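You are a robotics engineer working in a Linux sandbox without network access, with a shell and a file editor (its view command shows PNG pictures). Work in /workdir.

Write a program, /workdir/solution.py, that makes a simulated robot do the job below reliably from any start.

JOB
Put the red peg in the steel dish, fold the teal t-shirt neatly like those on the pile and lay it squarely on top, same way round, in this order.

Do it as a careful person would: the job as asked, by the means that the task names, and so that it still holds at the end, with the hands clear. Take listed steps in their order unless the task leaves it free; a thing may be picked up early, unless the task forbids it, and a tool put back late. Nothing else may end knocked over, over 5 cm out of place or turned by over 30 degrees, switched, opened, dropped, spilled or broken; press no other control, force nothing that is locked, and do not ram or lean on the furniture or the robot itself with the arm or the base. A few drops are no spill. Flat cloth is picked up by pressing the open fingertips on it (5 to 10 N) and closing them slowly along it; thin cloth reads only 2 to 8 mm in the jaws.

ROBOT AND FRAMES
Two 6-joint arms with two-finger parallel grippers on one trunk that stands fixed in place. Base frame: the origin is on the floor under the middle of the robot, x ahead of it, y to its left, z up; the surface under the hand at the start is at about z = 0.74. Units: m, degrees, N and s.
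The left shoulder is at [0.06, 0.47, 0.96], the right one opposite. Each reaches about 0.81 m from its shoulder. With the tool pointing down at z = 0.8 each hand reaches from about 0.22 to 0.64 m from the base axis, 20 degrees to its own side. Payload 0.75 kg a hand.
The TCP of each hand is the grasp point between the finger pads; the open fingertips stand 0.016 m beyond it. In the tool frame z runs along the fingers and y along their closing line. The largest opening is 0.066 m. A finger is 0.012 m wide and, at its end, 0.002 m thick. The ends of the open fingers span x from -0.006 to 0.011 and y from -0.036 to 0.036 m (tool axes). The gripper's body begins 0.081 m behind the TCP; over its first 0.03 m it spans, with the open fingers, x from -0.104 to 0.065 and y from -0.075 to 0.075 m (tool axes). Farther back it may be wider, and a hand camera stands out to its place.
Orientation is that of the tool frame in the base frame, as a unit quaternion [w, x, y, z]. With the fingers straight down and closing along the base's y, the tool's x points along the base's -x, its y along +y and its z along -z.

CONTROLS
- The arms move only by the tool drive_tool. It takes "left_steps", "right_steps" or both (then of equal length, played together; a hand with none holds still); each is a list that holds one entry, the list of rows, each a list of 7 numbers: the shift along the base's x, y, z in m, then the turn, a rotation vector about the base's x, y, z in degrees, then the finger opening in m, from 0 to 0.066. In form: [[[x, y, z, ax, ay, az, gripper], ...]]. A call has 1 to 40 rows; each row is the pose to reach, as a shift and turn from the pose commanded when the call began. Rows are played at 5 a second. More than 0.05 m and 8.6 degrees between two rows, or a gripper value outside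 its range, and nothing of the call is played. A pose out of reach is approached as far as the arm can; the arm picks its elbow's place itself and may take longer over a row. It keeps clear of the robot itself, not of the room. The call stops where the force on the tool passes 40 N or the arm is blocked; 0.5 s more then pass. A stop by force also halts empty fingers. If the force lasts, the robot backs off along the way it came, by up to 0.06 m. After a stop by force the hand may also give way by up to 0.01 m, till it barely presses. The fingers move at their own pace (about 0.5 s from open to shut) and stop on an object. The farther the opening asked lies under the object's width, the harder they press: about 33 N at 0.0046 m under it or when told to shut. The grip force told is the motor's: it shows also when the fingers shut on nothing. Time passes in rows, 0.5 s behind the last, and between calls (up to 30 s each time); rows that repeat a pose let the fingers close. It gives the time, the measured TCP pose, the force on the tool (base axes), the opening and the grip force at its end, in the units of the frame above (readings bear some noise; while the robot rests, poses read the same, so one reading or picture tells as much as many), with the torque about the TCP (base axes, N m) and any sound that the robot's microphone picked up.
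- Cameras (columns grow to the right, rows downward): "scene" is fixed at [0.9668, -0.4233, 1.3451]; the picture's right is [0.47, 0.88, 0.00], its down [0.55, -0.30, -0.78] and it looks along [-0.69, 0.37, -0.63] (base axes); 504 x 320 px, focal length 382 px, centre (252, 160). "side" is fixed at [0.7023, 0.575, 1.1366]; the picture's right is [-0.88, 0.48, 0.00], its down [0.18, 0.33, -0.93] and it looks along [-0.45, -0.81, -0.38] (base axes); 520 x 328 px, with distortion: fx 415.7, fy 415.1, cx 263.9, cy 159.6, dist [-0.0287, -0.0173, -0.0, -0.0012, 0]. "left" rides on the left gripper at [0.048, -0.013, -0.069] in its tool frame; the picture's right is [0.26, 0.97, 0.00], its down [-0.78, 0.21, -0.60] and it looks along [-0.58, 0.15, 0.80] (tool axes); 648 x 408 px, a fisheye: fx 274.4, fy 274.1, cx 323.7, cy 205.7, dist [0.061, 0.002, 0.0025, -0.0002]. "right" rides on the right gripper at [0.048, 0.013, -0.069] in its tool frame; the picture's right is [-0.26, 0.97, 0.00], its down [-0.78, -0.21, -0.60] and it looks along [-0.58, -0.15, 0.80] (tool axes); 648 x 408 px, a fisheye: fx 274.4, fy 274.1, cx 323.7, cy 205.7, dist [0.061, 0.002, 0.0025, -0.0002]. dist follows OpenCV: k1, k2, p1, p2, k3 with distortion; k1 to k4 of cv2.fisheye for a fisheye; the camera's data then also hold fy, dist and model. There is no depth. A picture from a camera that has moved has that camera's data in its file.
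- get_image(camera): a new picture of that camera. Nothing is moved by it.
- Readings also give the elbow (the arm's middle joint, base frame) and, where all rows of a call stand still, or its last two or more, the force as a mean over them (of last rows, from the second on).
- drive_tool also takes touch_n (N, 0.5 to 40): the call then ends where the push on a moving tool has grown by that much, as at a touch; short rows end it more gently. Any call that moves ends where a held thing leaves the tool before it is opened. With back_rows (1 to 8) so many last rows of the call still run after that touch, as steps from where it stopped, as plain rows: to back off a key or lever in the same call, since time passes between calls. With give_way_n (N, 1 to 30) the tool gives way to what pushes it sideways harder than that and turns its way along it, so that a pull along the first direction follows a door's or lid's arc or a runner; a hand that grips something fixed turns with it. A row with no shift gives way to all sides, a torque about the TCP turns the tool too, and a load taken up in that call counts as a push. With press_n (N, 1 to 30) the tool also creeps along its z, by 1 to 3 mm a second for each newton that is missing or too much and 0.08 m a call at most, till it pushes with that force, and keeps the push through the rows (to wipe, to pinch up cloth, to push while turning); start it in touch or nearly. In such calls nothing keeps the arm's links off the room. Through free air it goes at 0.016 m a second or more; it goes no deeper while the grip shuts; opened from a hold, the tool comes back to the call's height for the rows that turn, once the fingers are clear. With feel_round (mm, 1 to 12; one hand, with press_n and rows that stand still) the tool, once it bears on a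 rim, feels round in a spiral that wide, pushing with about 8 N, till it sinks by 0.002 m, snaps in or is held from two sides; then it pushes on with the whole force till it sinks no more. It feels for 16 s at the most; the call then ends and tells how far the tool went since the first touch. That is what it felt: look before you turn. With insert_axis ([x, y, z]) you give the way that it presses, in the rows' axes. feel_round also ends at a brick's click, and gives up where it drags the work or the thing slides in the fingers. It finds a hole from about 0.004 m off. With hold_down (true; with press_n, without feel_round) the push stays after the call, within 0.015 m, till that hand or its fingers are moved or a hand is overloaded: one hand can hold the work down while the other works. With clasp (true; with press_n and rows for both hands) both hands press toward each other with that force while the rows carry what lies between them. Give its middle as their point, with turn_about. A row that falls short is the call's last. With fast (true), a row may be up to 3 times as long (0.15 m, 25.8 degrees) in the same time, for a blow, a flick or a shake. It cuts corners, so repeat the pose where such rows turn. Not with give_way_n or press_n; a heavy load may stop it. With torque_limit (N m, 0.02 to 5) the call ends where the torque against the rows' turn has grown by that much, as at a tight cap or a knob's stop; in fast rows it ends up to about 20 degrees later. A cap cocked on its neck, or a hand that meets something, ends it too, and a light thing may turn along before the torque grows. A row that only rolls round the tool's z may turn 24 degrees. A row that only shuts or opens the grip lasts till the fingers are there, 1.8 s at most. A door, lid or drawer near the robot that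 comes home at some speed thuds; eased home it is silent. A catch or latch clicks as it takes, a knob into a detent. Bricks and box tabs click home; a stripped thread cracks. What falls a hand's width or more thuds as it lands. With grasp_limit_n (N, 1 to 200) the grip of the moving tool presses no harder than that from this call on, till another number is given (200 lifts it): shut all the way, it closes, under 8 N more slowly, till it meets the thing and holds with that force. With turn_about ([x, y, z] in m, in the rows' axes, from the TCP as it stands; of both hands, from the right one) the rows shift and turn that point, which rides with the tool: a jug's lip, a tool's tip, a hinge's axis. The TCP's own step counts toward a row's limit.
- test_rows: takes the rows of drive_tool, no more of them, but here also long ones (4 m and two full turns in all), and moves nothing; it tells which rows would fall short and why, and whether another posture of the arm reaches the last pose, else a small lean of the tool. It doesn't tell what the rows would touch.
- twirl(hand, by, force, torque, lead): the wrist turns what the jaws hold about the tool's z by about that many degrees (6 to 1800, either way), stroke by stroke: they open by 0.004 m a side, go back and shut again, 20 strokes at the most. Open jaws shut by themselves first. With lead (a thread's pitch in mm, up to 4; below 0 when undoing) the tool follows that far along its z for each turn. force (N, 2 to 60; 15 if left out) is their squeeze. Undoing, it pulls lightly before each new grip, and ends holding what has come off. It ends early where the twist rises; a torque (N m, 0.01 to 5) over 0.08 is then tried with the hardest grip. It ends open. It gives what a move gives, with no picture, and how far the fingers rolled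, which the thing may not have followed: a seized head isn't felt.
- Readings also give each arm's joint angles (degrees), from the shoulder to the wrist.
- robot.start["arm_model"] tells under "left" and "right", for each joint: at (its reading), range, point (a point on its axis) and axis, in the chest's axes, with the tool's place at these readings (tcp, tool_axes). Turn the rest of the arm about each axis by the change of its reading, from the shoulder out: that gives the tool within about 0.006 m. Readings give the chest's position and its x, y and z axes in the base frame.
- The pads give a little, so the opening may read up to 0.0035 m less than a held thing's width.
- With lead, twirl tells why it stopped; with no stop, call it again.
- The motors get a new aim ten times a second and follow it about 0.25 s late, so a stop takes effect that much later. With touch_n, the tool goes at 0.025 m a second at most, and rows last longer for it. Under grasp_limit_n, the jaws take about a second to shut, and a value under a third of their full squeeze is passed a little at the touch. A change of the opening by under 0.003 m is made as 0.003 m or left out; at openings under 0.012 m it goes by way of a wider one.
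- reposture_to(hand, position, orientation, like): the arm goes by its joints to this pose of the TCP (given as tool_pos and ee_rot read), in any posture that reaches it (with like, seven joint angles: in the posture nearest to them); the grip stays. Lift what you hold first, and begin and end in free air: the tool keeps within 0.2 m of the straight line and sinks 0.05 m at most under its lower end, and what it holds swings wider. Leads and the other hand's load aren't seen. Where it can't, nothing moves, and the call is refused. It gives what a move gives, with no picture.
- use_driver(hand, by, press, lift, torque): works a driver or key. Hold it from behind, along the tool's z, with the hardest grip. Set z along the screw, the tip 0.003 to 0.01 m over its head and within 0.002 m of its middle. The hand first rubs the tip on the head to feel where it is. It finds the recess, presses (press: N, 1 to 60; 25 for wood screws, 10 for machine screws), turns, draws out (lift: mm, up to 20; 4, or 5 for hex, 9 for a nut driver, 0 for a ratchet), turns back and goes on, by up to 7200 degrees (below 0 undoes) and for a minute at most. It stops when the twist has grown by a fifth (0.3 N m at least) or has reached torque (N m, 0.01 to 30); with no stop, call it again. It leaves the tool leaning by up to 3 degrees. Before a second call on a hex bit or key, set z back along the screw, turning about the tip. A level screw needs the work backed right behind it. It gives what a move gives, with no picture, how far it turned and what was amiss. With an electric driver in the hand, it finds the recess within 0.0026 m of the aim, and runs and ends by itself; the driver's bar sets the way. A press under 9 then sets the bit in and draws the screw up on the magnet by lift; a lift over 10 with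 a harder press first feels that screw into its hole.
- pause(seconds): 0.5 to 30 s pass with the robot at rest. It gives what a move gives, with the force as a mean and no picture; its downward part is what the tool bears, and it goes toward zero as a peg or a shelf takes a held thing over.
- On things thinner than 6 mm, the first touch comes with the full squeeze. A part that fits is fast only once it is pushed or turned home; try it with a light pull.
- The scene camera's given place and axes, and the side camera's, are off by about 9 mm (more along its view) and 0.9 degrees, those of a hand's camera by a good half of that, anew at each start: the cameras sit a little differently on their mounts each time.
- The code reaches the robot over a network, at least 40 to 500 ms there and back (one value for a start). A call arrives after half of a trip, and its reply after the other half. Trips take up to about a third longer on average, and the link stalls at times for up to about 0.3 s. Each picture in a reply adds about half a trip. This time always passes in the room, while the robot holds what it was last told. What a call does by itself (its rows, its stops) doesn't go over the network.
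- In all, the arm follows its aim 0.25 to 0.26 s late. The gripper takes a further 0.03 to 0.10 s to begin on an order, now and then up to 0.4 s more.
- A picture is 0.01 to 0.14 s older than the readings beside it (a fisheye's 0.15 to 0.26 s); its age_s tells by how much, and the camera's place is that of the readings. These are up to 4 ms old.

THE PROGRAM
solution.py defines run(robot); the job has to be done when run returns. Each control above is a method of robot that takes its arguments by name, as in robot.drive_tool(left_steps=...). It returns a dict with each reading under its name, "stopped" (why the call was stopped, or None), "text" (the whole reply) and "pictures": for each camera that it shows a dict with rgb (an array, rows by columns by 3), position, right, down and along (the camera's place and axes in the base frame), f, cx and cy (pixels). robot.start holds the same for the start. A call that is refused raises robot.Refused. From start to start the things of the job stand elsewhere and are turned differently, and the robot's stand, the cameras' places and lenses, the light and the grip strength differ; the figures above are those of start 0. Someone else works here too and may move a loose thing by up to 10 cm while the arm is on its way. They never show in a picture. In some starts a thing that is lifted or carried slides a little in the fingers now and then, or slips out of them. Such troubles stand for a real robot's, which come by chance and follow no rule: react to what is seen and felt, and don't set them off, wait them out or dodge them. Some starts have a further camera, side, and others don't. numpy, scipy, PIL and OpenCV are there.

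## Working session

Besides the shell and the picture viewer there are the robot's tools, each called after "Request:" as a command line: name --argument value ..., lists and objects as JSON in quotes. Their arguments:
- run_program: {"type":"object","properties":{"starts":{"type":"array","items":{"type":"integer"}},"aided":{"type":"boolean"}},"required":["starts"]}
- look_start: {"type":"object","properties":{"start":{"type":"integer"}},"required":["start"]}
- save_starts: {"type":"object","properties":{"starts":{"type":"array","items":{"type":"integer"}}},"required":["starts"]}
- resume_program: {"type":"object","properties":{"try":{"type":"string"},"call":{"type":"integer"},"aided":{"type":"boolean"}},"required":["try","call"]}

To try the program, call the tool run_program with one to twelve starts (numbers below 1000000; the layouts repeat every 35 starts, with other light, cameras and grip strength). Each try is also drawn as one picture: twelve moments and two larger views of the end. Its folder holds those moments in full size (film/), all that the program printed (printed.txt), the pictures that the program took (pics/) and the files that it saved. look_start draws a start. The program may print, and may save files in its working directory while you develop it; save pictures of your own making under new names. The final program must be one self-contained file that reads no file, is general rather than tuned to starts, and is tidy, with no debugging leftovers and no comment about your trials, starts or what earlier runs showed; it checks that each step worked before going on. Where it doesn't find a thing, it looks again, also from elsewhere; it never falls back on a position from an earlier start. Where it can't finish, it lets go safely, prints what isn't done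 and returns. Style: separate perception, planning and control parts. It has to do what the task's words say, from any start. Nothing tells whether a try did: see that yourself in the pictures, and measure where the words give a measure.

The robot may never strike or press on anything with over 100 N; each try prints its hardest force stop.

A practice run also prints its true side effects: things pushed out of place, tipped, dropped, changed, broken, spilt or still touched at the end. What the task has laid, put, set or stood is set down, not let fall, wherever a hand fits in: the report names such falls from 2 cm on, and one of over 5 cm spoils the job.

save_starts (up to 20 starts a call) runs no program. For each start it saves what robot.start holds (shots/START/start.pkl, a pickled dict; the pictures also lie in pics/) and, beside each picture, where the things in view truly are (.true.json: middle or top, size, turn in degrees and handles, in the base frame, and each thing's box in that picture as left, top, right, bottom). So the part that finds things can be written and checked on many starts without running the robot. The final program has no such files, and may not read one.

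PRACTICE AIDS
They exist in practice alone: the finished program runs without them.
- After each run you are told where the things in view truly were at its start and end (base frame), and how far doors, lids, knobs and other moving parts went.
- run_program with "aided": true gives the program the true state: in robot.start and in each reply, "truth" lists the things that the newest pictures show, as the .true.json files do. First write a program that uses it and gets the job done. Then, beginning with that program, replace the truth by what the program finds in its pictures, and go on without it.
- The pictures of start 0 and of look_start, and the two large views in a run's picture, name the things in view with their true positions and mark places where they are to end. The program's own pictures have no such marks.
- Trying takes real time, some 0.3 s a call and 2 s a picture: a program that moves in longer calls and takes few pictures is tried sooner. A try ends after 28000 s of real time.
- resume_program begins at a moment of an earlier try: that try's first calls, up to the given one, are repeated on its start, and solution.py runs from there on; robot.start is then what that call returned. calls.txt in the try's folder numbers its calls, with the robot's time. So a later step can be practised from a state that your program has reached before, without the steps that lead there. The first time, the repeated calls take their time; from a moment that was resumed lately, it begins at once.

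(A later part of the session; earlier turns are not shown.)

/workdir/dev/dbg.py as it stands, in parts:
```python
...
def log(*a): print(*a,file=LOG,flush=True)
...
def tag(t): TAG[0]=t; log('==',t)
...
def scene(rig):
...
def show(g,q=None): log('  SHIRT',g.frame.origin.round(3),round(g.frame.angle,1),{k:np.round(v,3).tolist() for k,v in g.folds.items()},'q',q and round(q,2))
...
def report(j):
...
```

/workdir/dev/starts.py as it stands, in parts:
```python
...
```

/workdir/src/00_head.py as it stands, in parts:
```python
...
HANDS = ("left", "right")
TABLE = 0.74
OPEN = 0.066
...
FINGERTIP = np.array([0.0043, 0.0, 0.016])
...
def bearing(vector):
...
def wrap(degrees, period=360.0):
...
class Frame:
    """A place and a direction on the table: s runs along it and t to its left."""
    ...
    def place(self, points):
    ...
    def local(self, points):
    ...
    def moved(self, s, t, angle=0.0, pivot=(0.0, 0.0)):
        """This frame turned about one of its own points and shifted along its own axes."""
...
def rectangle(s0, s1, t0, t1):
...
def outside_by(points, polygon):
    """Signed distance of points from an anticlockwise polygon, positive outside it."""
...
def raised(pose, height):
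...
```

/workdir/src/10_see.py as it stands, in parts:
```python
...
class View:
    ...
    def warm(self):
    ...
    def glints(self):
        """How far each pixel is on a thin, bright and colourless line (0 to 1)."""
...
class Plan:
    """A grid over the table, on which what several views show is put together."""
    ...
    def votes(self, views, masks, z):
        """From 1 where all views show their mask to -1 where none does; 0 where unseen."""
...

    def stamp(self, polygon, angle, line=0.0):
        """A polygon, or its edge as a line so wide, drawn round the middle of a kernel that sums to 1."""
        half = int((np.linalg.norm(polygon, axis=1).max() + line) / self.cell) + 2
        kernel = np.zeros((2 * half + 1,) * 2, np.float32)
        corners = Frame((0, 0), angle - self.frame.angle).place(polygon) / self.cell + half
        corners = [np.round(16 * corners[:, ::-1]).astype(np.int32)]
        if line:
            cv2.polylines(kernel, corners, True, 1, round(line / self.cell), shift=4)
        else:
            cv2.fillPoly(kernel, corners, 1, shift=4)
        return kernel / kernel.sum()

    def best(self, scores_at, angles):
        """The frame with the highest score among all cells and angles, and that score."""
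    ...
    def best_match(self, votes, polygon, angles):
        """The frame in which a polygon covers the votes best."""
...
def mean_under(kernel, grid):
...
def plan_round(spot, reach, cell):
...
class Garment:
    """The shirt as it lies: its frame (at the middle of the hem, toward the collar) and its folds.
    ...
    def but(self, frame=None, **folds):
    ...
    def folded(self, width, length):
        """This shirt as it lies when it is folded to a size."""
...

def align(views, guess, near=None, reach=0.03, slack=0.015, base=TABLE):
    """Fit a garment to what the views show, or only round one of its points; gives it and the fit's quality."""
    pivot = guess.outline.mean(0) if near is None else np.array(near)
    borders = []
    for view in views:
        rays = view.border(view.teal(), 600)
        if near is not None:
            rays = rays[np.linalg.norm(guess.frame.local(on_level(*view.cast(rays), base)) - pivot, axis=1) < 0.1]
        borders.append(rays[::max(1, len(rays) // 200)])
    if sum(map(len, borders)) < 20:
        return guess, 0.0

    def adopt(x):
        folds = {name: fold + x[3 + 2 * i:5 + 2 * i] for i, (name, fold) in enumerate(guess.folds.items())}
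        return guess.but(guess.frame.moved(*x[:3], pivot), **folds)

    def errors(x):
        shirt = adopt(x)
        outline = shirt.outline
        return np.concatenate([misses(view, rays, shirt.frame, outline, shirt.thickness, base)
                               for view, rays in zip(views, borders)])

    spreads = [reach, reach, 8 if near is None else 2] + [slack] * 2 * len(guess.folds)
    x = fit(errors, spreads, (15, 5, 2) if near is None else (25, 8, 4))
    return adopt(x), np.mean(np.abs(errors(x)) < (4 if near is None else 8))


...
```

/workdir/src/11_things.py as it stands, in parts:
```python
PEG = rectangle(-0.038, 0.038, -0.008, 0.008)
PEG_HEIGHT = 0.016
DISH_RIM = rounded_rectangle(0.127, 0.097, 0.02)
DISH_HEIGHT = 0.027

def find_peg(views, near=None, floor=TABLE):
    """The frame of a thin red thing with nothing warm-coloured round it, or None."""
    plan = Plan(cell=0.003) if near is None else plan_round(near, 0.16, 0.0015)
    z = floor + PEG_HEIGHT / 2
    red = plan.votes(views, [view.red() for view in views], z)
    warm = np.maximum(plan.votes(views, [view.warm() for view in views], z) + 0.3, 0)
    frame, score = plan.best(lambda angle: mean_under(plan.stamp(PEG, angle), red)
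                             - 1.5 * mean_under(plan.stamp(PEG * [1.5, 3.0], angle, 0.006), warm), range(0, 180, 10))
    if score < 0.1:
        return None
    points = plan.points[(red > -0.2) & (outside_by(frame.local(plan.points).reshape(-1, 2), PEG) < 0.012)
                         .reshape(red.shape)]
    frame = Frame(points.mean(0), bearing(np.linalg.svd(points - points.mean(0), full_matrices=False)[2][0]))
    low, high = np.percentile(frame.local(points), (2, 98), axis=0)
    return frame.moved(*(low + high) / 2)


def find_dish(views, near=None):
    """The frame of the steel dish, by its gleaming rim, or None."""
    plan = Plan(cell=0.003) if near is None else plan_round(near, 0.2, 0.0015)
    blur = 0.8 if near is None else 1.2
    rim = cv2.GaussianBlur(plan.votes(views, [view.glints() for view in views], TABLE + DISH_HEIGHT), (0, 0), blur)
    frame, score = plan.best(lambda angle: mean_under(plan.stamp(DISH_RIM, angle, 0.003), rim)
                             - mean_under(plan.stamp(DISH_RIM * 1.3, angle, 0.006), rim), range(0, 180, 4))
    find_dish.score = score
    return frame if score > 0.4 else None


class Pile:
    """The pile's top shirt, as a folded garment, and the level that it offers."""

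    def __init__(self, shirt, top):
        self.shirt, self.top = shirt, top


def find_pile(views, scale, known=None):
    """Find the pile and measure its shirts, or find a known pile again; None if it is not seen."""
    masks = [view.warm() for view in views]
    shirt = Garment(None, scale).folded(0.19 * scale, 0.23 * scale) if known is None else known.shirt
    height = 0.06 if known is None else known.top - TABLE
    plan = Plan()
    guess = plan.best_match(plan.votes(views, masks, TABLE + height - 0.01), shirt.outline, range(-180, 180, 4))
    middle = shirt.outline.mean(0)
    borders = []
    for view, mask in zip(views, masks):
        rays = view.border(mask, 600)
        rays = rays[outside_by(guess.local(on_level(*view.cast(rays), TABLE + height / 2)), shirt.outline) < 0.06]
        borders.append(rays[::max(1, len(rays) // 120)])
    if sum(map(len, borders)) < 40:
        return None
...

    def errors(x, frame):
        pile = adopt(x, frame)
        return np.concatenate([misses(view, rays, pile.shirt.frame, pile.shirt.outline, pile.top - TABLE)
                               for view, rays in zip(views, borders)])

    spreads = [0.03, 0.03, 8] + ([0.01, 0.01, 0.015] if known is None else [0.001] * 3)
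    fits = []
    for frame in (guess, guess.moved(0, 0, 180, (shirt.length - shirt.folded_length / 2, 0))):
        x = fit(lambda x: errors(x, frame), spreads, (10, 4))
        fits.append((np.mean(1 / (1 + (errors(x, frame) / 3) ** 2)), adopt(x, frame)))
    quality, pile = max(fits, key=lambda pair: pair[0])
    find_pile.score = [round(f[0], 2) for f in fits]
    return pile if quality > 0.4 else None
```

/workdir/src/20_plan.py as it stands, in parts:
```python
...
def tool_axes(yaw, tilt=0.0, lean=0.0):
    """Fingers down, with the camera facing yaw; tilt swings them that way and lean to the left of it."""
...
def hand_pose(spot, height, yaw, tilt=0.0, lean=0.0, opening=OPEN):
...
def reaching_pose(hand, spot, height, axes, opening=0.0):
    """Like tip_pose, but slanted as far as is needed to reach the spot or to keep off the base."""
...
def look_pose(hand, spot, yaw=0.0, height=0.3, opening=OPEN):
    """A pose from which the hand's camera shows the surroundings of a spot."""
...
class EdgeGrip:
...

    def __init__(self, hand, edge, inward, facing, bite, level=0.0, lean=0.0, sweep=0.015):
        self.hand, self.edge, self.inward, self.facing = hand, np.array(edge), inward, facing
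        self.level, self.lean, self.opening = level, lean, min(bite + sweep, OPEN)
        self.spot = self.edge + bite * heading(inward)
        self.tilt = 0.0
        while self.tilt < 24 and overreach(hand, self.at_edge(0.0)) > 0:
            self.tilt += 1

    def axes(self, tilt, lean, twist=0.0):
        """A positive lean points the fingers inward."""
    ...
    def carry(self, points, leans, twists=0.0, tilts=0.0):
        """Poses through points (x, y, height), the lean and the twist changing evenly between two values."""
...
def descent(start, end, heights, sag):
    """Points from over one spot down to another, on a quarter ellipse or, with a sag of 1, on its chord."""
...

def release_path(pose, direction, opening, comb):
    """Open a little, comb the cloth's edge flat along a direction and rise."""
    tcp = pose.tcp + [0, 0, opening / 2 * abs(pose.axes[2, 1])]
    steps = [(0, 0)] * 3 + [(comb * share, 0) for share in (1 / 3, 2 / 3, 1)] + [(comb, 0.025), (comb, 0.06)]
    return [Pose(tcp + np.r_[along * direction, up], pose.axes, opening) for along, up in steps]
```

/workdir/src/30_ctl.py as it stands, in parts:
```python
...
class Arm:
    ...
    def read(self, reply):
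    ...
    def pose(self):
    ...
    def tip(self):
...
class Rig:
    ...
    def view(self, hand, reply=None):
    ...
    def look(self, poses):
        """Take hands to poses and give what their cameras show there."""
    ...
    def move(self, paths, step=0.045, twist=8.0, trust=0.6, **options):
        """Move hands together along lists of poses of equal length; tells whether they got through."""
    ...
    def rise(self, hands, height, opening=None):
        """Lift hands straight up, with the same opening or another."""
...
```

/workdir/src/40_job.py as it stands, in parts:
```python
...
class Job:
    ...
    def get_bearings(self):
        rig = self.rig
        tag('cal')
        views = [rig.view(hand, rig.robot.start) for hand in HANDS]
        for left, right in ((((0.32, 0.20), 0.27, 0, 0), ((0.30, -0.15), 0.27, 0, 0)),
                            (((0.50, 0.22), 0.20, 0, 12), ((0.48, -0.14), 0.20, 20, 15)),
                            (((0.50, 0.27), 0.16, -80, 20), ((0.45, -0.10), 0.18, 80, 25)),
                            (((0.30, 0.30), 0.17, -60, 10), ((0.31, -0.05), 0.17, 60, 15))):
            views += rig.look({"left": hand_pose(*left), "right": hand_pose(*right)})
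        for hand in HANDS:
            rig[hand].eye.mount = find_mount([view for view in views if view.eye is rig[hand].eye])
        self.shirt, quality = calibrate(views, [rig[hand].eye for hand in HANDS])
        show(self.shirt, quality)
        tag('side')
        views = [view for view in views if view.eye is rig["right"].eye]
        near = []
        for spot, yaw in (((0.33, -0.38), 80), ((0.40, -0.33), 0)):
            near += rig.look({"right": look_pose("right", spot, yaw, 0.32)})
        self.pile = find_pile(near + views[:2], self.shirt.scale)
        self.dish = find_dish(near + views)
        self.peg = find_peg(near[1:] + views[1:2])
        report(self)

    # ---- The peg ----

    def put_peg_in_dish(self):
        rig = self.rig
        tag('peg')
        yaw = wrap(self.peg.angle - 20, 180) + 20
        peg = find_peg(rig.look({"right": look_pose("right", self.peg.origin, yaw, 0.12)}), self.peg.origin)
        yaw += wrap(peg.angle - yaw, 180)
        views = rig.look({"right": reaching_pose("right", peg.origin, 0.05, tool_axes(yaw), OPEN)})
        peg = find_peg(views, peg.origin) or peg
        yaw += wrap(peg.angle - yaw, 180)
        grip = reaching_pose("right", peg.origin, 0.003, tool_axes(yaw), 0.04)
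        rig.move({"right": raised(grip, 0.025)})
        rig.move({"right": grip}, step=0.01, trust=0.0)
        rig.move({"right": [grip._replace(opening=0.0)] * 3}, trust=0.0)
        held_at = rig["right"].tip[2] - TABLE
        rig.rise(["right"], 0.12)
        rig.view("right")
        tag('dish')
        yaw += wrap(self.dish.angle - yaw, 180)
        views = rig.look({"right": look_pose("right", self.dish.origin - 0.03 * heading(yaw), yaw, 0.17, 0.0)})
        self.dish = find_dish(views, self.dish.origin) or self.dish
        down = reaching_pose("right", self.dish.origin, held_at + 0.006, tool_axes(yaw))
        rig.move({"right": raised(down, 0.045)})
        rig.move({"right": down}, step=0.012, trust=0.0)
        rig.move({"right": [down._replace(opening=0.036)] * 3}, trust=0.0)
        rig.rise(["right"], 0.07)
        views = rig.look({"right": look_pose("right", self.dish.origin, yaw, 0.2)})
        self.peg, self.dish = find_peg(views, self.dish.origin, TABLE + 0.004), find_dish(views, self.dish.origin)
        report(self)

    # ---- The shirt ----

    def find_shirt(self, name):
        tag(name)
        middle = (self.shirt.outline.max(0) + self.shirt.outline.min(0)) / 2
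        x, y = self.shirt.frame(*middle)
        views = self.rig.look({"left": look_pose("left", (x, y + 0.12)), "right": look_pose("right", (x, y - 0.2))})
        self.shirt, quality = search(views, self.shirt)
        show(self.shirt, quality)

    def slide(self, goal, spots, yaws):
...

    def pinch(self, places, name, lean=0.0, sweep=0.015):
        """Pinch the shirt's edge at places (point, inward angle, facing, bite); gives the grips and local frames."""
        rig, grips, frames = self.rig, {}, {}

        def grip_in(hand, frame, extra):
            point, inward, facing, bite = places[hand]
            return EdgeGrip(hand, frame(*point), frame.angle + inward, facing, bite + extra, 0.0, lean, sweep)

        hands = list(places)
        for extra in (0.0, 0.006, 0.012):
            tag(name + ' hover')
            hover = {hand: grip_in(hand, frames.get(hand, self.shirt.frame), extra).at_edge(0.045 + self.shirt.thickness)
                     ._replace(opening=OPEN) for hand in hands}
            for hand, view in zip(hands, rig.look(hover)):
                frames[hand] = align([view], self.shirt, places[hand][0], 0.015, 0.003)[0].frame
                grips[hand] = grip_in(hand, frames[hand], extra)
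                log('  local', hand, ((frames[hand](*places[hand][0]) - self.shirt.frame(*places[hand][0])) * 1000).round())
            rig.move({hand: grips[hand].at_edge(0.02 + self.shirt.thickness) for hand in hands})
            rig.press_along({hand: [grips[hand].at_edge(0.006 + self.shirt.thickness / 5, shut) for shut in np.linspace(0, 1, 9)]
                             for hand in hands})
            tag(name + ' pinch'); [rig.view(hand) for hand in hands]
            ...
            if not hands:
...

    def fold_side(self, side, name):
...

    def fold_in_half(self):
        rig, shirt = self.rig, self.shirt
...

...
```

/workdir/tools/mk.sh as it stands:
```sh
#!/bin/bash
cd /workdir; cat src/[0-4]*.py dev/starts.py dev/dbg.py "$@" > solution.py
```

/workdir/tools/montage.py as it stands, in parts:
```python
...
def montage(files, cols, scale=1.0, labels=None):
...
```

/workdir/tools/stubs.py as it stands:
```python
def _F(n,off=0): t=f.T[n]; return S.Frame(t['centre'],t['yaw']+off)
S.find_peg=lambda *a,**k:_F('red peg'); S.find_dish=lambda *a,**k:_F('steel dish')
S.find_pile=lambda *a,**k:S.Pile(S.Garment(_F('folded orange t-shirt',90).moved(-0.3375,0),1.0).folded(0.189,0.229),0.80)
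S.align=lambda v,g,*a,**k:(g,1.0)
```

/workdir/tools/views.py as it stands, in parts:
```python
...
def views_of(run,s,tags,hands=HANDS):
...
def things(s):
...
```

View /workdir/viz/m1.png

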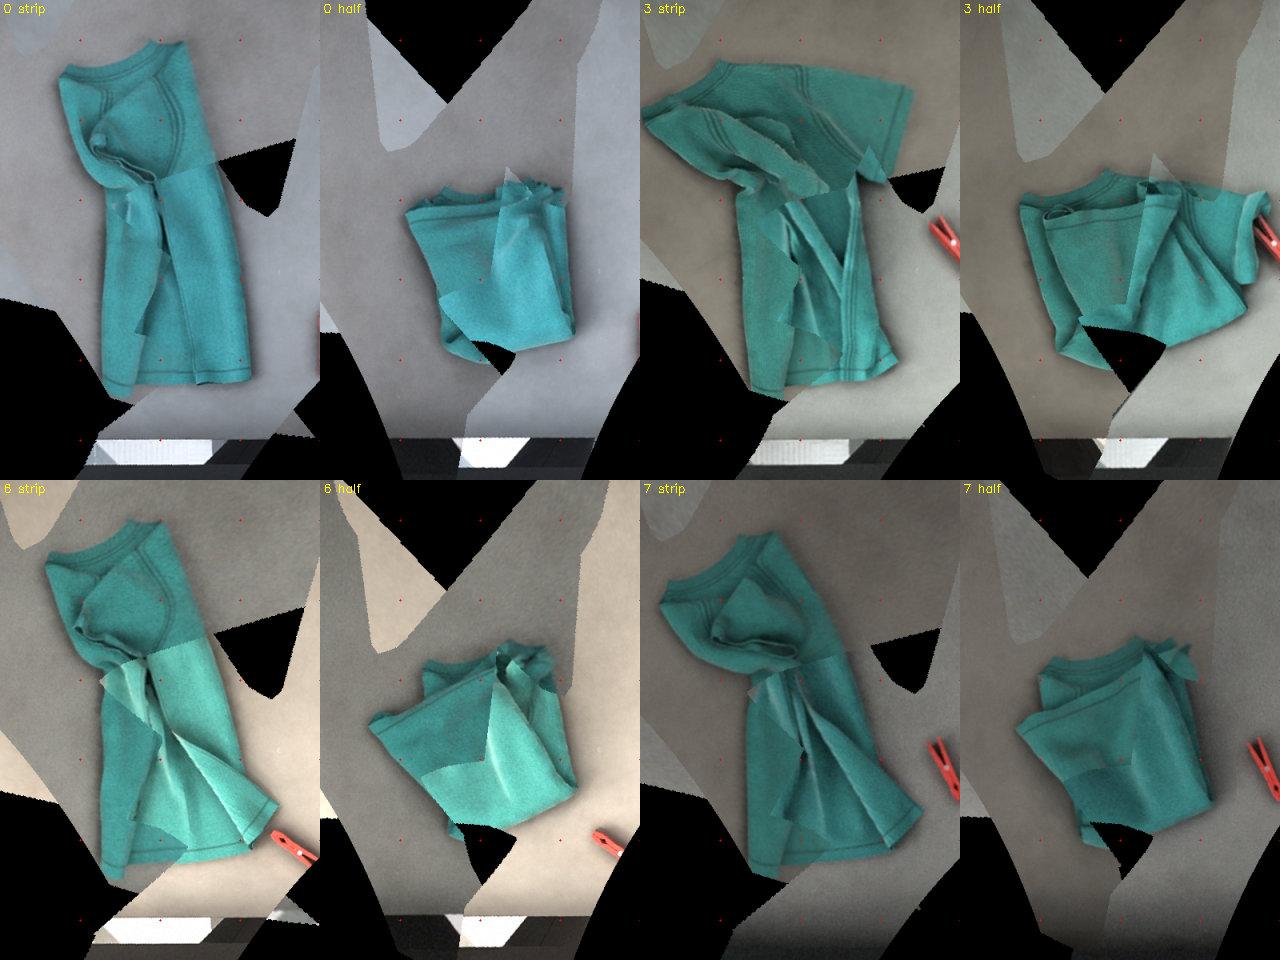

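```bash
cd /workdir && cat > tools/t_peg.py <<'EOF'
import sys,time; sys.path.insert(0,'tools'); from views import *; from montage import montage
ims=[];labs=[]
for s in sys.argv[2].split(','):
    V=views_of(sys.argv[1],s,['cal','side']); R=[v for v in V if v.hand=='right']; T=things(s)
    plan=Plan(s=(0.15,0.66),t=(-0.7,0.1),cell=0.002)
    red=plan.votes(R,[v.red() for v in R],0.748); warm=plan.votes(R,[v.warm() for v in R],0.748); gl=plan.votes(R,[v.glints() for v in R],0.767)
    im=np.stack([gl,warm,red],-1); im=((im+1)*127).astype(np.uint8)[::-1,::-1].copy()
    ims.append(im); labs.append(f"{s} {T['red peg']['centre'][:2]}")
cv2.imwrite('viz/m1.png',montage(ims,3,1.0,labs))
EOF
python3 tools/t_peg.py 011 0,1,3,4,6,7,9,11; python3 - <<'EOF'
import sys; sys.path.insert(0,'/workdir/tools')
from views import *
for s in range(35):
    T=things(s); p=T['red peg']; d=T['steel dish']; pl=[T[k] for k in T if k.startswith('folded')]
    top=max(pl,key=lambda t:t['centre'][2]); F=Frame(top['centre'],top['yaw']+90)
    P=Frame(p['centre'],p['yaw']).place(PEG); D=Frame(d['centre'],d['yaw']).place(DISH_RIM)
    R=rectangle(-.115,.115,-.095,.095)
    print(s,p['centre'][:2],p['yaw'],p['size'],'dish',d['centre'][:2],d['yaw'],d['size'],'pile',top['name'][7:13],top['centre'],top['yaw'],'gap peg',outside_by(F.local(P),R).min().round(3),'dish',outside_by(F.local(D),R).min().round(3))
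EOF
```

```text
0 [0.318, -0.205] -177.0 [0.08, 0.017, 0.016] dish [0.56, -0.35] -90.0 [0.13, 0.1, 0.028] pile orange [0.345, -0.433, 0.792] -87.0 gap peg 0.126 dish 0.053
1 [0.264, -0.159] -177.0 [0.08, 0.017, 0.016] dish [0.56, -0.35] -90.0 [0.13, 0.1, 0.028] pile orange [0.358, -0.343, 0.792] -92.0 gap peg 0.078 dish 0.037
2 [0.306, -0.18] 37.0 [0.08, 0.017, 0.016] dish [0.56, -0.35] -90.0 [0.13, 0.1, 0.028] pile orange [0.347, -0.411, 0.792] -90.0 gap peg 0.107 dish 0.05
3 [0.437, -0.194] 38.0 [0.08, 0.017, 0.016] dish [0.56, -0.35] -90.0 [0.13, 0.1, 0.028] pile orange [0.342, -0.424, 0.792] -88.0 gap peg 0.103 dish 0.055
4 [0.341, -0.177] 46.0 [0.08, 0.017, 0.016] dish [0.51, -0.35] -90.0 [0.13, 0.1, 0.028] pile orange [0.294, -0.401, 0.792] -92.0 gap peg 0.097 dish 0.049
5 [0.348, -0.059] -24.0 [0.08, 0.017, 0.016] dish [0.51, -0.3] -90.0 [0.13, 0.1, 0.028] pile orange [0.299, -0.359, 0.792] -96.0 gap peg 0.189 dish 0.043
6 [0.283, -0.172] -126.0 [0.08, 0.017, 0.016] dish [0.56, -0.35] -90.0 [0.13, 0.1, 0.028] pile orange [0.343, -0.39, 0.792] -87.0 gap peg 0.091 dish 0.053
7 [0.386, -0.184] 26.0 [0.08, 0.017, 0.016] dish [0.51, -0.35] -90.0 [0.13, 0.1, 0.028] pile orange [0.302, -0.422, 0.792] -91.0 gap peg 0.12 dish 0.044
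8 [0.49, -0.211] -106.0 [0.08, 0.017, 0.016] dish [0.56, -0.35] -90.0 [0.13, 0.1, 0.028] pile orange [0.344, -0.417, 0.792] -94.0 gap peg 0.083 dish 0.05
9 [0.332, -0.154] -148.0 [0.08, 0.017, 0.016] dish [0.51, -0.3] -90.0 [0.13, 0.1, 0.028] pile orange [0.297, -0.328, 0.792] -95.0 gap peg 0.052 dish 0.043
10 [0.321, -0.154] 130.0 [0.08, 0.017, 0.016] dish [0.51, -0.3] -90.0 [0.13, 0.1, 0.028] pile orange [0.307, -0.352, 0.792] -90.0 gap peg 0.069 dish 0.04
11 [0.444, -0.211] -60.0 [0.08, 0.017, 0.016] dish [0.56, -0.35] -90.0 [0.13, 0.1, 0.028] pile orange [0.344, -0.411, 0.792] -87.0 gap peg 0.062 dish 0.053
12 [0.313, -0.161] -4.0 [0.08, 0.017, 0.016] dish [0.56, -0.35] -90.0 [0.13, 0.1, 0.028] pile orange [0.34, -0.397, 0.792] -90.0 gap peg 0.13 dish 0.057
13 [0.382, -0.114] -43.0 [0.08, 0.017, 0.016] dish [0.56, -0.35] -90.0 [0.13, 0.1, 0.028] pile orange [0.349, -0.403, 0.792] -86.0 gap peg 0.158 dish 0.048
14 [0.378, -0.248] 121.0 [0.08, 0.017, 0.016] dish [0.51, -0.35] -90.0 [0.13, 0.1, 0.028] pile orange [0.303, -0.426, 0.792] -89.0 gap peg 0.045 dish 0.044
15 [0.314, -0.147] -111.0 [0.08, 0.017, 0.016] dish [0.56, -0.3] -90.0 [0.13, 0.1, 0.028] pile orange [0.344, -0.354, 0.792] -88.0 gap peg 0.075 dish 0.053
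16 [0.396, -0.099] -174.0 [0.08, 0.017, 0.016] dish [0.56, -0.35] -90.0 [0.13, 0.1, 0.028] pile orange [0.356, -0.434, 0.792] -91.0 gap peg 0.228 dish 0.04
17 [0.3, -0.123] -127.0 [0.08, 0.017, 0.016] dish [0.51, -0.35] -90.0 [0.13, 0.1, 0.028] pile orange [0.304, -0.406, 0.792] -88.0 gap peg 0.153 dish 0.043
18 [0.406, -0.185] -155.0 [0.08, 0.017, 0.016] dish [0.51, -0.35] -90.0 [0.13, 0.1, 0.028] pile orange [0.297, -0.377, 0.792] -88.0 gap peg 0.071 dish 0.049
19 [0.309, -0.159] -157.0 [0.08, 0.017, 0.016] dish [0.56, -0.35] -90.0 [0.13, 0.1, 0.028] pile orange [0.341, -0.415, 0.792] -91.0 gap peg 0.138 dish 0.055
20 [0.462, -0.204] 0.0 [0.08, 0.017, 0.016] dish [0.56, -0.35] -90.0 [0.13, 0.1, 0.028] pile orange [0.351, -0.348, 0.792] -97.0 gap peg 0.049 dish 0.039
21 [0.345, -0.13] -94.0 [0.08, 0.017, 0.016] dish [0.56, -0.35] -90.0 [0.13, 0.1, 0.028] pile orange [0.354, -0.404, 0.792] -93.0 gap peg 0.14 dish 0.039
22 [0.383, -0.163] -52.0 [0.08, 0.017, 0.016] dish [0.56, -0.3] -90.0 [0.13, 0.1, 0.028] pile orange [0.348, -0.359, 0.792] -86.0 gap peg 0.062 dish 0.049
23 [0.225, -0.143] -67.0 [0.08, 0.017, 0.016] dish [0.51, -0.3] -90.0 [0.13, 0.1, 0.028] pile orange [0.307, -0.367, 0.792] -91.0 gap peg 0.09 dish 0.039
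24 [0.315, -0.142] 170.0 [0.08, 0.017, 0.016] dish [0.56, -0.35] -90.0 [0.13, 0.1, 0.028] pile orange [0.344, -0.418, 0.792] -89.0 gap peg 0.166 dish 0.053
25 [0.349, -0.073] 162.0 [0.08, 0.017, 0.016] dish [0.56, -0.3] -90.0 [0.13, 0.1, 0.028] pile orange [0.353, -0.376, 0.792] -96.0 gap peg 0.19 dish 0.039
26 [0.338, -0.153] -95.0 [0.08, 0.017, 0.016] dish [0.56, -0.35] -90.0 [0.13, 0.1, 0.028] pile orange [0.354, -0.408, 0.792] -88.0 gap peg 0.122 dish 0.043
27 [0.257, -0.21] -60.0 [0.08, 0.017, 0.016] dish [0.56, -0.35] -90.0 [0.13, 0.1, 0.028] pile orange [0.341, -0.435, 0.792] -88.0 gap peg 0.095 dish 0.057
28 [0.324, -0.194] -35.0 [0.08, 0.017, 0.016] dish [0.56, -0.35] -90.0 [0.13, 0.1, 0.028] pile orange [0.341, -0.406, 0.792] -91.0 gap peg 0.089 dish 0.054
29 [0.345, -0.155] 178.0 [0.08, 0.017, 0.016] dish [0.56, -0.35] -90.0 [0.13, 0.1, 0.028] pile orange [0.352, -0.445, 0.792] -90.0 gap peg 0.186 dish 0.045
30 [0.389, -0.111] -7.0 [0.08, 0.017, 0.016] dish [0.56, -0.3] -90.0 [0.13, 0.1, 0.028] pile orange [0.349, -0.401, 0.792] -85.0 gap peg 0.175 dish 0.052
31 [0.446, -0.184] -12.0 [0.08, 0.017, 0.016] dish [0.56, -0.35] -90.0 [0.13, 0.1, 0.028] pile orange [0.343, -0.404, 0.792] -90.0 gap peg 0.112 dish 0.054
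32 [0.408, -0.106] -176.0 [0.08, 0.017, 0.016] dish [0.56, -0.35] -90.0 [0.13, 0.1, 0.028] pile orange [0.353, -0.396, 0.792] -88.0 gap peg 0.184 dish 0.043
33 [0.488, -0.14] -123.0 [0.08, 0.017, 0.016] dish [0.56, -0.35] -90.0 [0.13, 0.1, 0.028] pile orange [0.349, -0.423, 0.792] -87.0 gap peg 0.147 dish 0.049
34 [0.463, -0.172] -5.0 [0.08, 0.017, 0.016] dish [0.51, -0.35] -90.0 [0.13, 0.1, 0.028] pile orange [0.294, -0.402, 0.792] -93.0 gap peg 0.137 dish 0.048
```

View /workdir/viz/m1.png

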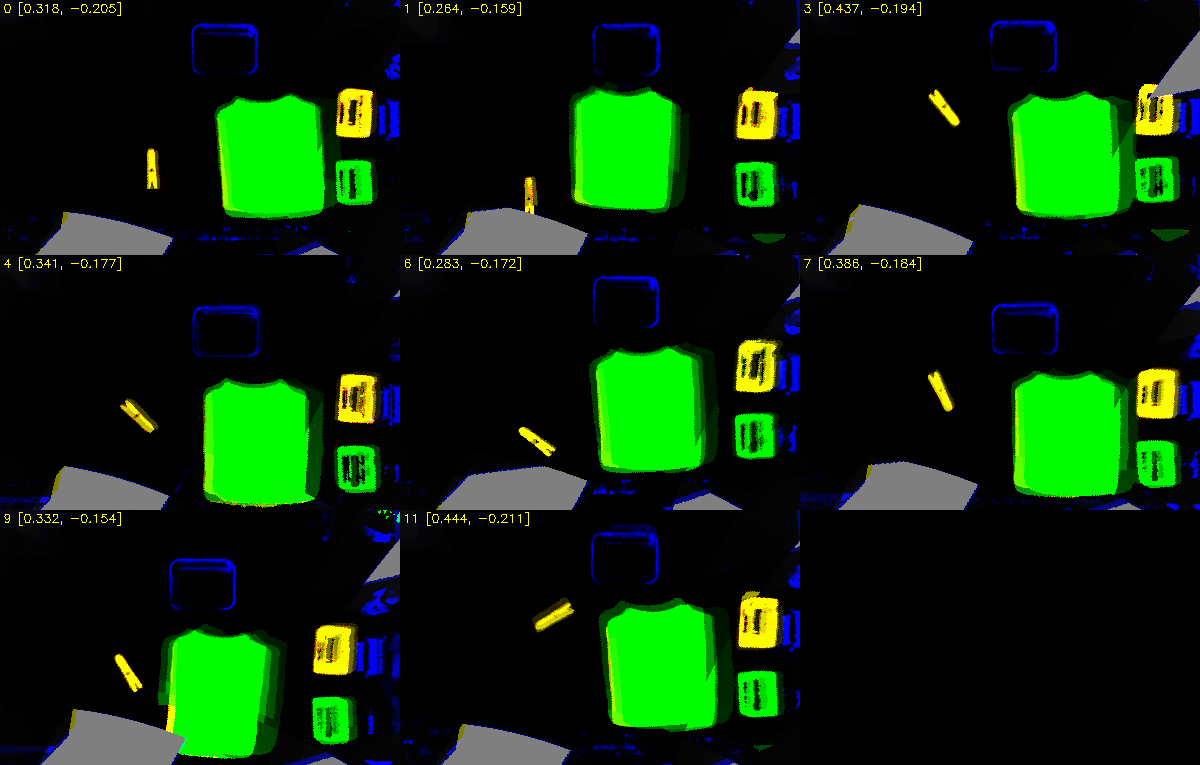

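```bash
cd /workdir && python3 - <<'EOF'
s=open('src/11_things.py').read()
a=s.index('def find_peg'); b=s.index('class Pile')
new='''def find_peg(views, near=None, floor=TABLE):
    """The frame of a red blob of the peg's size that is no part of a larger thing, or None."""
    plan = Plan(cell=0.002) if near is None else plan_round(near, 0.18, 0.0015)
    z = floor + PEG_HEIGHT / 2
    red = plan.votes(views, [view.red() for view in views], z) > 0.05
    warm = plan.votes(views, [view.warm() for view in views], z) > 0.05
    count, labels = cv2.connectedComponents(cv2.morphologyEx(red.astype(np.uint8), cv2.MORPH_CLOSE, plan.disc(0.008)))
    found = []
    for label in range(1, count):
        blob = (labels == label).astype(np.uint8)
        points = plan.points[blob > 0]
        if len(points) * plan.cell ** 2 < 0.0004:
            continue
        frame = Frame(points.mean(0), bearing(np.linalg.svd(points - points.mean(0), full_matrices=False)[2][0]))
        low, high = np.percentile(frame.local(points), (1, 99), axis=0)
        length, width = high - low
        crowd = warm[cv2.dilate(blob, plan.disc(0.018)) > cv2.dilate(blob, plan.disc(0.008))].mean()
        if 0.05 < length < 0.11 and width < 0.035 and crowd < 0.25:
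            found.append((abs(length - PEG_LENGTH) + 0.2 * crowd, frame.moved(*(low + high) / 2)))
    return min(found, key=lambda pair: pair[0])[1] if found else None


def find_dish(views, near=None):
    """The frame of the steel dish, by its gleaming rim, or None."""
    plan = Plan(cell=0.003) if near is None else plan_round(near, 0.2, 0.0015)
    z = TABLE + DISH_HEIGHT
    seen = plan.votes(views, [view.clear for view in views], z)
    gleam = cv2.GaussianBlur(plan.votes(views, [view.glints() for view in views], z) + seen, (0, 0), 1.0) / 2
    frame, score = plan.best(lambda angle: mean_under(plan.stamp(DISH_RIM, angle, 0.003), gleam)
                             - mean_under(plan.stamp(DISH_RIM * 1.3, angle, 0.006), gleam), range(0, 180, 4))
    find_dish.score = score
    return frame if score > 0.15 else None


'''
s=s[:a]+new+s[b:]
s=s.replace("PEG = rectangle(-0.038, 0.038, -0.008, 0.008)\nPEG_HEIGHT = 0.016","PEG_LENGTH, PEG_HEIGHT = 0.08, 0.016")
open('src/11_things.py','w').write(s)
s=open('src/10_see.py').read()
s=s.replace('''    def stamp(self, polygon''','''    def disc(self, radius):
        return cv2.getStructuringElement(cv2.MORPH_ELLIPSE, (2 * round(radius / self.cell) + 1,) * 2)

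    def stamp(self, polygon''')
open('src/10_see.py','w').write(s)
EOF
cat > tools/t_things.py <<'EOF'
import sys,time; sys.path.insert(0,'tools'); from views import *; import views as M
for s in sys.argv[2].split(','):
    R=views_of(sys.argv[1],s,['cal','side'],['right']); T=things(s)
    def d(f,t,per=180,off=0): return None if f is None else (*((f.origin-t['centre'][:2])*1000).round().astype(int).tolist(),round(float(wrap(f.angle-t['yaw']+off,per))))
    P,D=T['red peg'],T['steel dish']; t0=time.time()
    print(s,'peg',d(find_peg(R),P),[d(find_peg([v],P['centre']),P) for v in views_of(sys.argv[1],s,['peg'],['right'])[:2]],round(time.time()-t0,1))
    print('   dish',d(find_dish(R),D),round(find_dish.score,2),[(d(find_dish([v],D['centre']),D),round(find_dish.score,2)) for v in R[-2:]+views_of(sys.argv[1],s,['dish'],['right'])],'in dish',d(find_peg(views_of(sys.argv[1],s,['dish'],['right'])[-1:],D['centre']),D))
EOF
python3 tools/t_things.py 011 0,1,3,4,6,7,9,11
```

```text
0 peg (3, 1, -1) [None, None] 0.7
   dish (-1, 1, -2) 0.38 [((-2, -3, 2), 0.31), ((0, 0, -2), 0.53), ((3, -2, -2), 0.38), ((3, -2, -2), 0.64)] in dish None
1 peg (5, 0, -1) [None, None] 0.5
   dish (-1, -2, 2) 0.35 [((1, -6, 2), 0.28), ((-3, -3, 2), 0.49), ((0, 3, -2), 0.4), ((0, 3, -2), 0.68)] in dish None
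3 peg (5, 3, 0) [(5, 3, 0), (5, 4, 1)] 0.5
   dish (5, 1, -2) 0.37 [((7, 1, -2), 0.3), ((4, 3, 2), 0.51), ((6, 1, 2), 0.25), ((3, 1, -2), 0.63)] in dish (-2, 5, -2)
4 peg (-6, 0, 0) [(-4, 1, 0), (0, 1, 1)] 0.6
   dish (-5, -2, 2) 0.33 [((-2, -9, 2), 0.43), ((-8, -3, -2), 0.52), ((0, -6, -2), 0.2), ((-3, -5, -2), 0.43)] in dish (-48, 90, 3)
6 peg (4, -2, -2) [(4, 0, 0), (5, -1, -1)] 0.5
   dish (5, -2, -2) 0.37 [((4, -2, 2), 0.32), ((4, -3, -2), 0.55), ((6, -3, -2), 0.36), ((4, -2, -2), 0.62)] in dish None
7 peg (-1, 1, 0) [(1, 1, 0), (2, 2, 0)] 0.5
   dish (1, -2, 2) 0.37 [((4, -3, 2), 0.38), ((0, 0, -2), 0.55), ((3, 0, 2), 0.29), ((0, 0, 2), 0.68)] in dish (-1, 0, 1)
9 peg (2, -2, 0) [(1, 0, 1), (1, -3, 0)] 0.6
   dish (1, -7, -2) 0.39 [((0, -6, -2), 0.4), ((0, -6, -2), 0.52), ((13, -23, -90), 0.23), ((1, -8, 2), 0.45)] in dish (-37, 97, 0)
11 peg (1, 2, 1) [(-1, 3, 0), (1, 0, 0)] 0.5
   dish (2, 1, 2) 0.3 [((16, 0, 2), 0.3), ((3, 0, -2), 0.53), ((-3, 6, -2), 0.31), ((-3, 4, 2), 0.64)] in dish (-11, 17, 1)
```

```bash
cd /workdir && cp -r src src_old11 && python3 - <<'EOF'
s=open('src/20_plan.py').read()
s=s.replace('''    def __init__(self, hand, edge, inward, facing, bite, level=0.0, lean=0.0, sweep=0.015):''','''    def __init__(self, hand, edge, inward, facing, bite, tilt=0.0, level=0.0, lean=0.0, sweep=0.015):''')
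s=s.replace('''        self.tilt = 0.0
        while self.tilt < 24 and''','''        self.tilt = tilt
        while 0 <= self.tilt < 24 and''')
open('src/20_plan.py','w').write(s)

s=open('src/10_see.py').read()
s=s.replace("def align(views, guess, near=None, reach=0.03, slack=0.015, base=TABLE):","def align(views, guess, near=None, reach=0.03, slack=0.015, base=TABLE, radius=0.1, swivel=2):")
s=s.replace("- pivot, axis=1) < 0.1]","- pivot, axis=1) < radius]")
s=s.replace("8 if near is None else 2]","8 if near is None else swivel]")
open('src/10_see.py','w').write(s)

s=open('src/11_things.py').read()
s=s.replace("    guess = plan.best_match(plan.votes(views, masks, TABLE + height - 0.01), shirt.outline, range(-180, 180, 4))",
"    angles = range(-180, 180, 4) if known is None else shirt.frame.angle + np.arange(-32, 33, 4)\n    guess = plan.best_match(plan.votes(views, masks, TABLE + height - 0.01), shirt.outline, angles)")
s=s.replace("    for frame in (guess, guess.moved(0, 0, 180, (shirt.length - shirt.folded_length / 2, 0))):",
"    for angle in (0, 180) if known is None else (0,):\n        frame = guess.moved(0, 0, angle, (shirt.length - shirt.folded_length / 2, 0))")
open('src/11_things.py','w').write(s)

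s=open('src/40_job.py').read()
a=s.index("        tag('side')"); b=s.index("    # ---- The shirt ----")
s=s[:a]+'''        tag('side')
        views = [view for view in views if view.eye is rig["right"].eye]
        near = []
        for spot, yaw in (((0.33, -0.38), 80), ((0.40, -0.33), 0)):
            near += rig.look({"right": look_pose("right", spot, yaw, 0.32)})
        self.pile = find_pile(near + views[:2], self.shirt.scale)
        self.dish = find_dish(near + views)
        self.peg = find_peg(near + views)
        report(self)

    # ---- The peg ----

    def pick_peg(self):
        rig = self.rig
        tag('peg')
        peg, yaw = self.peg, wrap(self.peg.angle - 20, 180) + 20
        for height in (0.12, 0.05, 0.05, 0.05):
            views = rig.look({"right": reaching_pose("right", peg.origin, height, tool_axes(yaw), OPEN)})
            expected, peg = peg, find_peg(views, peg.origin)
            if peg is None:
                return None
            yaw = wrap(peg.angle - 20, 180) + 20 if height > 0.1 else yaw + wrap(peg.angle - yaw, 180)
            if height < 0.1 and np.linalg.norm(peg.origin - expected.origin) < 0.015:
                break
        grip = reaching_pose("right", peg.origin, 0.003, tool_axes(yaw), 0.04)
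        rig.move({"right": raised(grip, 0.025)})
        rig.move({"right": grip}, step=0.01, trust=0.0)
        rig.move({"right": [grip._replace(opening=0.0)] * 3}, trust=0.0)
        held_at = rig["right"].tip[2] - TABLE
        rig.rise(["right"], 0.10)
        return held_at

    def put_peg_in_dish(self):
        rig = self.rig
        held_at = self.pick_peg()
        tag('dish')
        views = rig.look({"right": look_pose("right", self.dish.origin + [-0.07, 0.13], 0, 0.14, 0.0)})
        self.dish = find_dish(views, self.dish.origin) or self.dish
        log('  dish score', find_dish.score); report(self)
        yaw = wrap(self.dish.angle + 45, 180) - 45
        down = reaching_pose("right", self.dish.origin, held_at + 0.006, tool_axes(yaw))
        rig.move({"right": [raised(down, 0.09), raised(down, 0.045)]})
        rig.view("right")
        rig.move({"right": down}, step=0.012, trust=0.0)
        rig.move({"right": [down._replace(opening=0.036)] * 3}, trust=0.0)
        rig.rise(["right"], 0.07)
        views = rig.look({"right": look_pose("right", self.dish.origin, yaw, 0.2)})
        self.peg, self.dish = find_peg(views, self.dish.origin, TABLE + 0.004), find_dish(views, self.dish.origin)
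        report(self)

'''+s[b:]
s=s.replace('''    def pinch(self, places, name, lean=0.0, sweep=0.015):''','''    def pinch(self, places, name, lean=0.0, sweep=0.015, tilt=0.0):''')
s=s.replace("bite + extra, 0.0, lean, sweep)","bite + extra, tilt, 0.0, lean, sweep)")
s=s.replace('''        x, y = self.shirt.frame(*middle)
        views = self.rig.look({"left": look_pose("left", (x, y + 0.12)), "right": look_pose("right", (x, y - 0.2))})
''','''        x, y = self.shirt.frame(*middle)
        views = self.rig.look(poses or {"left": look_pose("left", (x, y + 0.12)), "right": look_pose("right", (x, y - 0.2))})
''').replace("def find_shirt(self, name):","def find_shirt(self, name, poses=None):")
a=s.index("    def fold_in_half")
s=s[:a]+'''    def fold_in_half(self, by_collar):
        rig, shirt = self.rig, self.shirt
        middle = (shirt.folds["left"] + shirt.folds["right"]) / 2
        shoulder = 0.44 * shirt.scale
        bite, apart = V.get('hb', 0.03), V.get('ht', 0.068)
        near, far = ((shoulder, middle[1]), (0.0, middle[0]))[::1 if by_collar else -1]
        way = -1 if by_collar else 1
        places = {hand: ((near[0], near[1] + way * side * apart), 90 - 90 * way, side, bite)
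                  for hand, side in zip(HANDS, (1, -1))}
        grips, frames = self.pinch(places, 'half', tilt=V.get('htilt', -13))
        along = way * shirt.frame.along
        top = V.get('H', 0.24)
        centre = np.mean([grip.spot for grip in grips.values()], 0)
        apex = np.array([0.255, 0.0])
        rig.move({hand: grip.carry(descent(grip.spot + apex - centre, grip.spot, (top, 0.01), 1.0)[::-1], 0, 0, grip.tilt)
                  for hand, grip in grips.items()}, step=0.03, trust=0.9)
        tag('half lifted'); scene(rig)
        views = [rig.view(hand) for hand in HANDS]
        drag = top - 0.04 - (apex - centre) @ along
        found, quality = max((align(views, shirt.but(shirt.frame.moved(-way * (drag + more), 0)), far, 0.03, 0.003, radius=0.13, swivel=10)
                              for more in (-0.03, 0, 0.03)), key=lambda pair: pair[1])
        show(found, quality); log('  dragged', shirt.frame.local(found.frame.origin).round(3), 'guess', round(drag, 3), 'far', found.frame(*far).round(3))
        frame = found.frame
        twist = wrap(frame.angle - shirt.frame.angle)
        land = V.get('over', 0.012) if by_collar else V.get('land', 0.425) * shirt.scale
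        paths = {}
        for (hand, grip), side in zip(grips.items(), (1, -1)):
            span = np.linalg.norm(grip.spot - centre)
            end = frame(way * (land - bite), far[1] + way * side * span)
            points = descent(grip.spot + apex - centre, end, (top, V.get('hz', 0.022)), V.get('sag', 0.4))
            paths[hand] = grip.carry(points, (0, -V.get('hl', 15)), (0, twist), grip.tilt)
        rig.move(paths, step=0.03)
        tag('half over'); [rig.view(hand) for hand in HANDS]; scene(rig)
        rig.move({hand: release_path(rig[hand].aim, way * frame.along, 0.016, V.get('hcomb', 0.03)) for hand in HANDS})
        if by_collar:
            frame = Frame(frame(shoulder - land, far[1]), frame.angle + 180)
        else:
            frame = frame.moved(0, far[1])
        self.shirt = Garment(frame, shirt.scale).folded(0.185, 0.235)

    def lay_on_pile(self, face_up):
        rig, shirt = self.rig, self.shirt
        tag('pile')
        views = rig.look({"left": look_pose("left", (0.35, 0.35)), "right": look_pose("right", self.pile.shirt.middle.origin, 85, 0.32)})[1:]
        self.pile = find_pile(views, shirt.scale, self.pile) or self.pile
        report(self)
        fold = np.mean(shirt.folds["waist"])
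        middle = np.mean([shirt.folds["left"], shirt.folds["right"]])
        bite = V.get('pb', 0.035)
        rig.move({"right": look_pose("right", shirt.frame(fold + 0.04, -0.05), 85, 0.2)})
        grips, frames = self.pinch({"right": ((fold, middle), 0, 1, bite)}, 'bundle', V.get('pl', 0), V.get('psweep', 0.02))
        grip = grips["right"]
        level = 0.062
        length = shirt.folded_length - bite
        goal = self.pile.shirt.middle
        twist = wrap(goal.angle - shirt.frame.angle) - (0 if face_up else 180)
        high = level + length + 0.04
        apex = grip.spot + 0.08 * shirt.frame.along
        rig.move({"right": grip.carry(descent(apex, grip.spot, (high, 0.015), 0.7)[::-1], (grip.lean, 0))}, step=0.03, trust=0.9)
        tag('hanging'); scene(rig)
        rig.look({"left": hand_pose(apex + [0.12, 0.24], 0.14, -120, 35)})
        end = goal(bite - shirt.folded_length / 2, 0)
        start = end + (length + V.get('drag', 0.02)) * goal.along
        rig.move({"right": grip.carry([np.r_[apex + (start - apex) * w, high] for w in np.linspace(0, 1, 8)], 0, (0, twist))}, step=0.03, twist=7)
        scene(rig)
        flip = 1 if face_up else -1
        path = grip.carry(descent(start, end, (level + length - V.get('dip', 0.0), level + V.get('pz', 0.018)), V.get('psag', 0.4)), (0, flip * V.get('pl1', 15)), twist)
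        rig.move({"right": path[:6]}, step=0.02)
        tag('laying'); scene(rig); rig.view("right")
        rig.move({"right": path[6:]}, step=0.02)
        tag('laid'); scene(rig); rig.view("right")
        rig.move({"right": release_path(rig["right"].aim, -goal.along, V.get('pg', 0.024), V.get('pcomb', 0.025))})
        tag('end')
        yaw = 85 if face_up else -85
        rig.look({"right": look_pose("right", self.pile.shirt.middle.origin + [0.03, 0], yaw, 0.3)})
        rig.look({"right": look_pose("right", self.pile.shirt.middle.origin - [0.04, 0], 0, 0.3)}); scene(rig)

    def do(self):
        self.get_bearings()
        self.put_peg_in_dish()
        tag('slide1')
        self.slide(Frame((0.47, -0.10), 84), {"left": (0.33, 0.07), "right": (0.06, -0.07)}, {"left": -30, "right": 10})
        self.find_shirt('rot')
        self.fold_side(1, 'near')
        self.find_shirt('near')
        tag('slide2')
        self.slide(Frame((0.32, -0.11), 90), {"left": (0.39, -0.03), "right": (0.05, -0.025)}, {"left": -30, "right": 40})
        self.find_shirt('slid')
        self.fold_side(-1, 'far')
        self.find_shirt('far')
        tag('slide3')
        by_collar = V.get('collar', 0)
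        if by_collar:
            self.slide(Frame((0.69, -0.03), 176), {"left": (0.385, -0.045), "right": (0.13, 0.05)}, {"left": -70, "right": -40})
        else:
            self.slide(Frame((0.25, 0.01), 4), {"left": (0.31, 0.05), "right": (0.05, -0.045)}, {"left": 40, "right": 70})
        self.find_shirt('strip', {"left": hand_pose((0.47, 0.17), 0.24, -50, 5), "right": hand_pose((0.33, -0.15), 0.24, 50, 0)})
        self.fold_in_half(by_collar)
        self.find_shirt('half')
        self.lay_on_pile(by_collar)
'''
open('src/40_job.py','w').write(s)
EOF
cat > dev/var.py <<'EOF'
VAR={0:dict(collar=1),3:dict(collar=1,pb=0.045,hb=0.036),6:dict(collar=1,pb=0.026,dip=0.025,drag=0.04),7:dict(collar=1,psag=0.0,pl1=30,sag=0.0,bite=0.035),9:dict(collar=1,psag=0.9,pl1=0,sag=0.8,hl=25),11:dict(collar=1,bite=0.035,wr=-0.014,hb=0.04,pcomb=0.0),
4:dict(),1:dict(pb=0.045,bite=0.035,wr=-0.014),2:dict(pb=0.026,dip=0.025,drag=0.04),5:dict(psag=0.0,pl1=30,sag=0.0,bite=0.035),8:dict(psag=0.9,pl1=0,sag=0.8,hl=25),10:dict(hb=0.036,pcomb=0.0)}
EOF
tools/mk.sh dev/var.py && python3 tools/dry.py 0,7,9,4,5,8
```

```text
EXC AttributeError: 'function' object has no attribute 'score'
start 0 clock 22
EXC AttributeError: 'function' object has no attribute 'score'
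start 7 clock 21
EXC AttributeError: 'function' object has no attribute 'score'
start 9 clock 21
EXC AttributeError: 'function' object has no attribute 'score'
start 4 clock 23
EXC AttributeError: 'function' object has no attribute 'score'
start 5 clock 21
EXC AttributeError: 'function' object has no attribute 'score'
start 8 clock 23
```

```bash
cd /workdir && echo "S.find_dish.score=1" >> tools/stubs.py && python3 tools/dry.py 0,7,9,4,5,8
```

```text
start 0 clock 161
   == laid 3   PLATE right [ 0.243 -0.434  0.838]
start 7 clock 160
start 9 clock 160
start 4 clock 165
start 5 clock 164
   == laying 4   ROLL right [ 0.213 -0.354  0.863] [ 57. -25. 159. -31.  40. 175.]
start 8 clock 165
```

```bash
cd /workdir && python3 - <<'EOF'
s=open('src/20_plan.py').read()
a=s.index('def release_path')
s=s[:a]+'''def release_path(hand, pose, direction, opening, comb):
    """Open a little, comb the cloth's edge flat along a direction and rise."""
    tip = pose.tcp + pose.axes @ FINGERTIP
    height = tip[2] - TABLE - 0.005 * abs(pose.axes[2, 0])
    steps = [(0, 0)] * 3 + [(comb * share, 0) for share in (1 / 3, 2 / 3, 1)] + [(comb, 0.025), (comb, 0.06)]
    return [reaching_pose(hand, tip[:2] + along * direction, height + up, pose.axes, opening) for along, up in steps]


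'''
open('src/20_plan.py','w').write(s)
s=open('src/40_job.py').read()
s=s.replace('release_path(rig[hand].aim','release_path(hand, rig[hand].aim').replace('release_path(rig["right"].aim','release_path("right", rig["right"].aim')
open('src/40_job.py','w').write(s)
EOF
sed -i 's/5:dict(psag=0.0,pl1=30/5:dict(psag=0.0,pl1=10/' dev/var.py
tools/mk.sh dev/var.py && python3 tools/dry.py 0,3,6,11,1,2,5,10
```

```text
start 0 clock 161
start 3 clock 160
start 6 clock 161
start 11 clock 161
start 1 clock 163
start 2 clock 164
start 5 clock 164
start 10 clock 164
```

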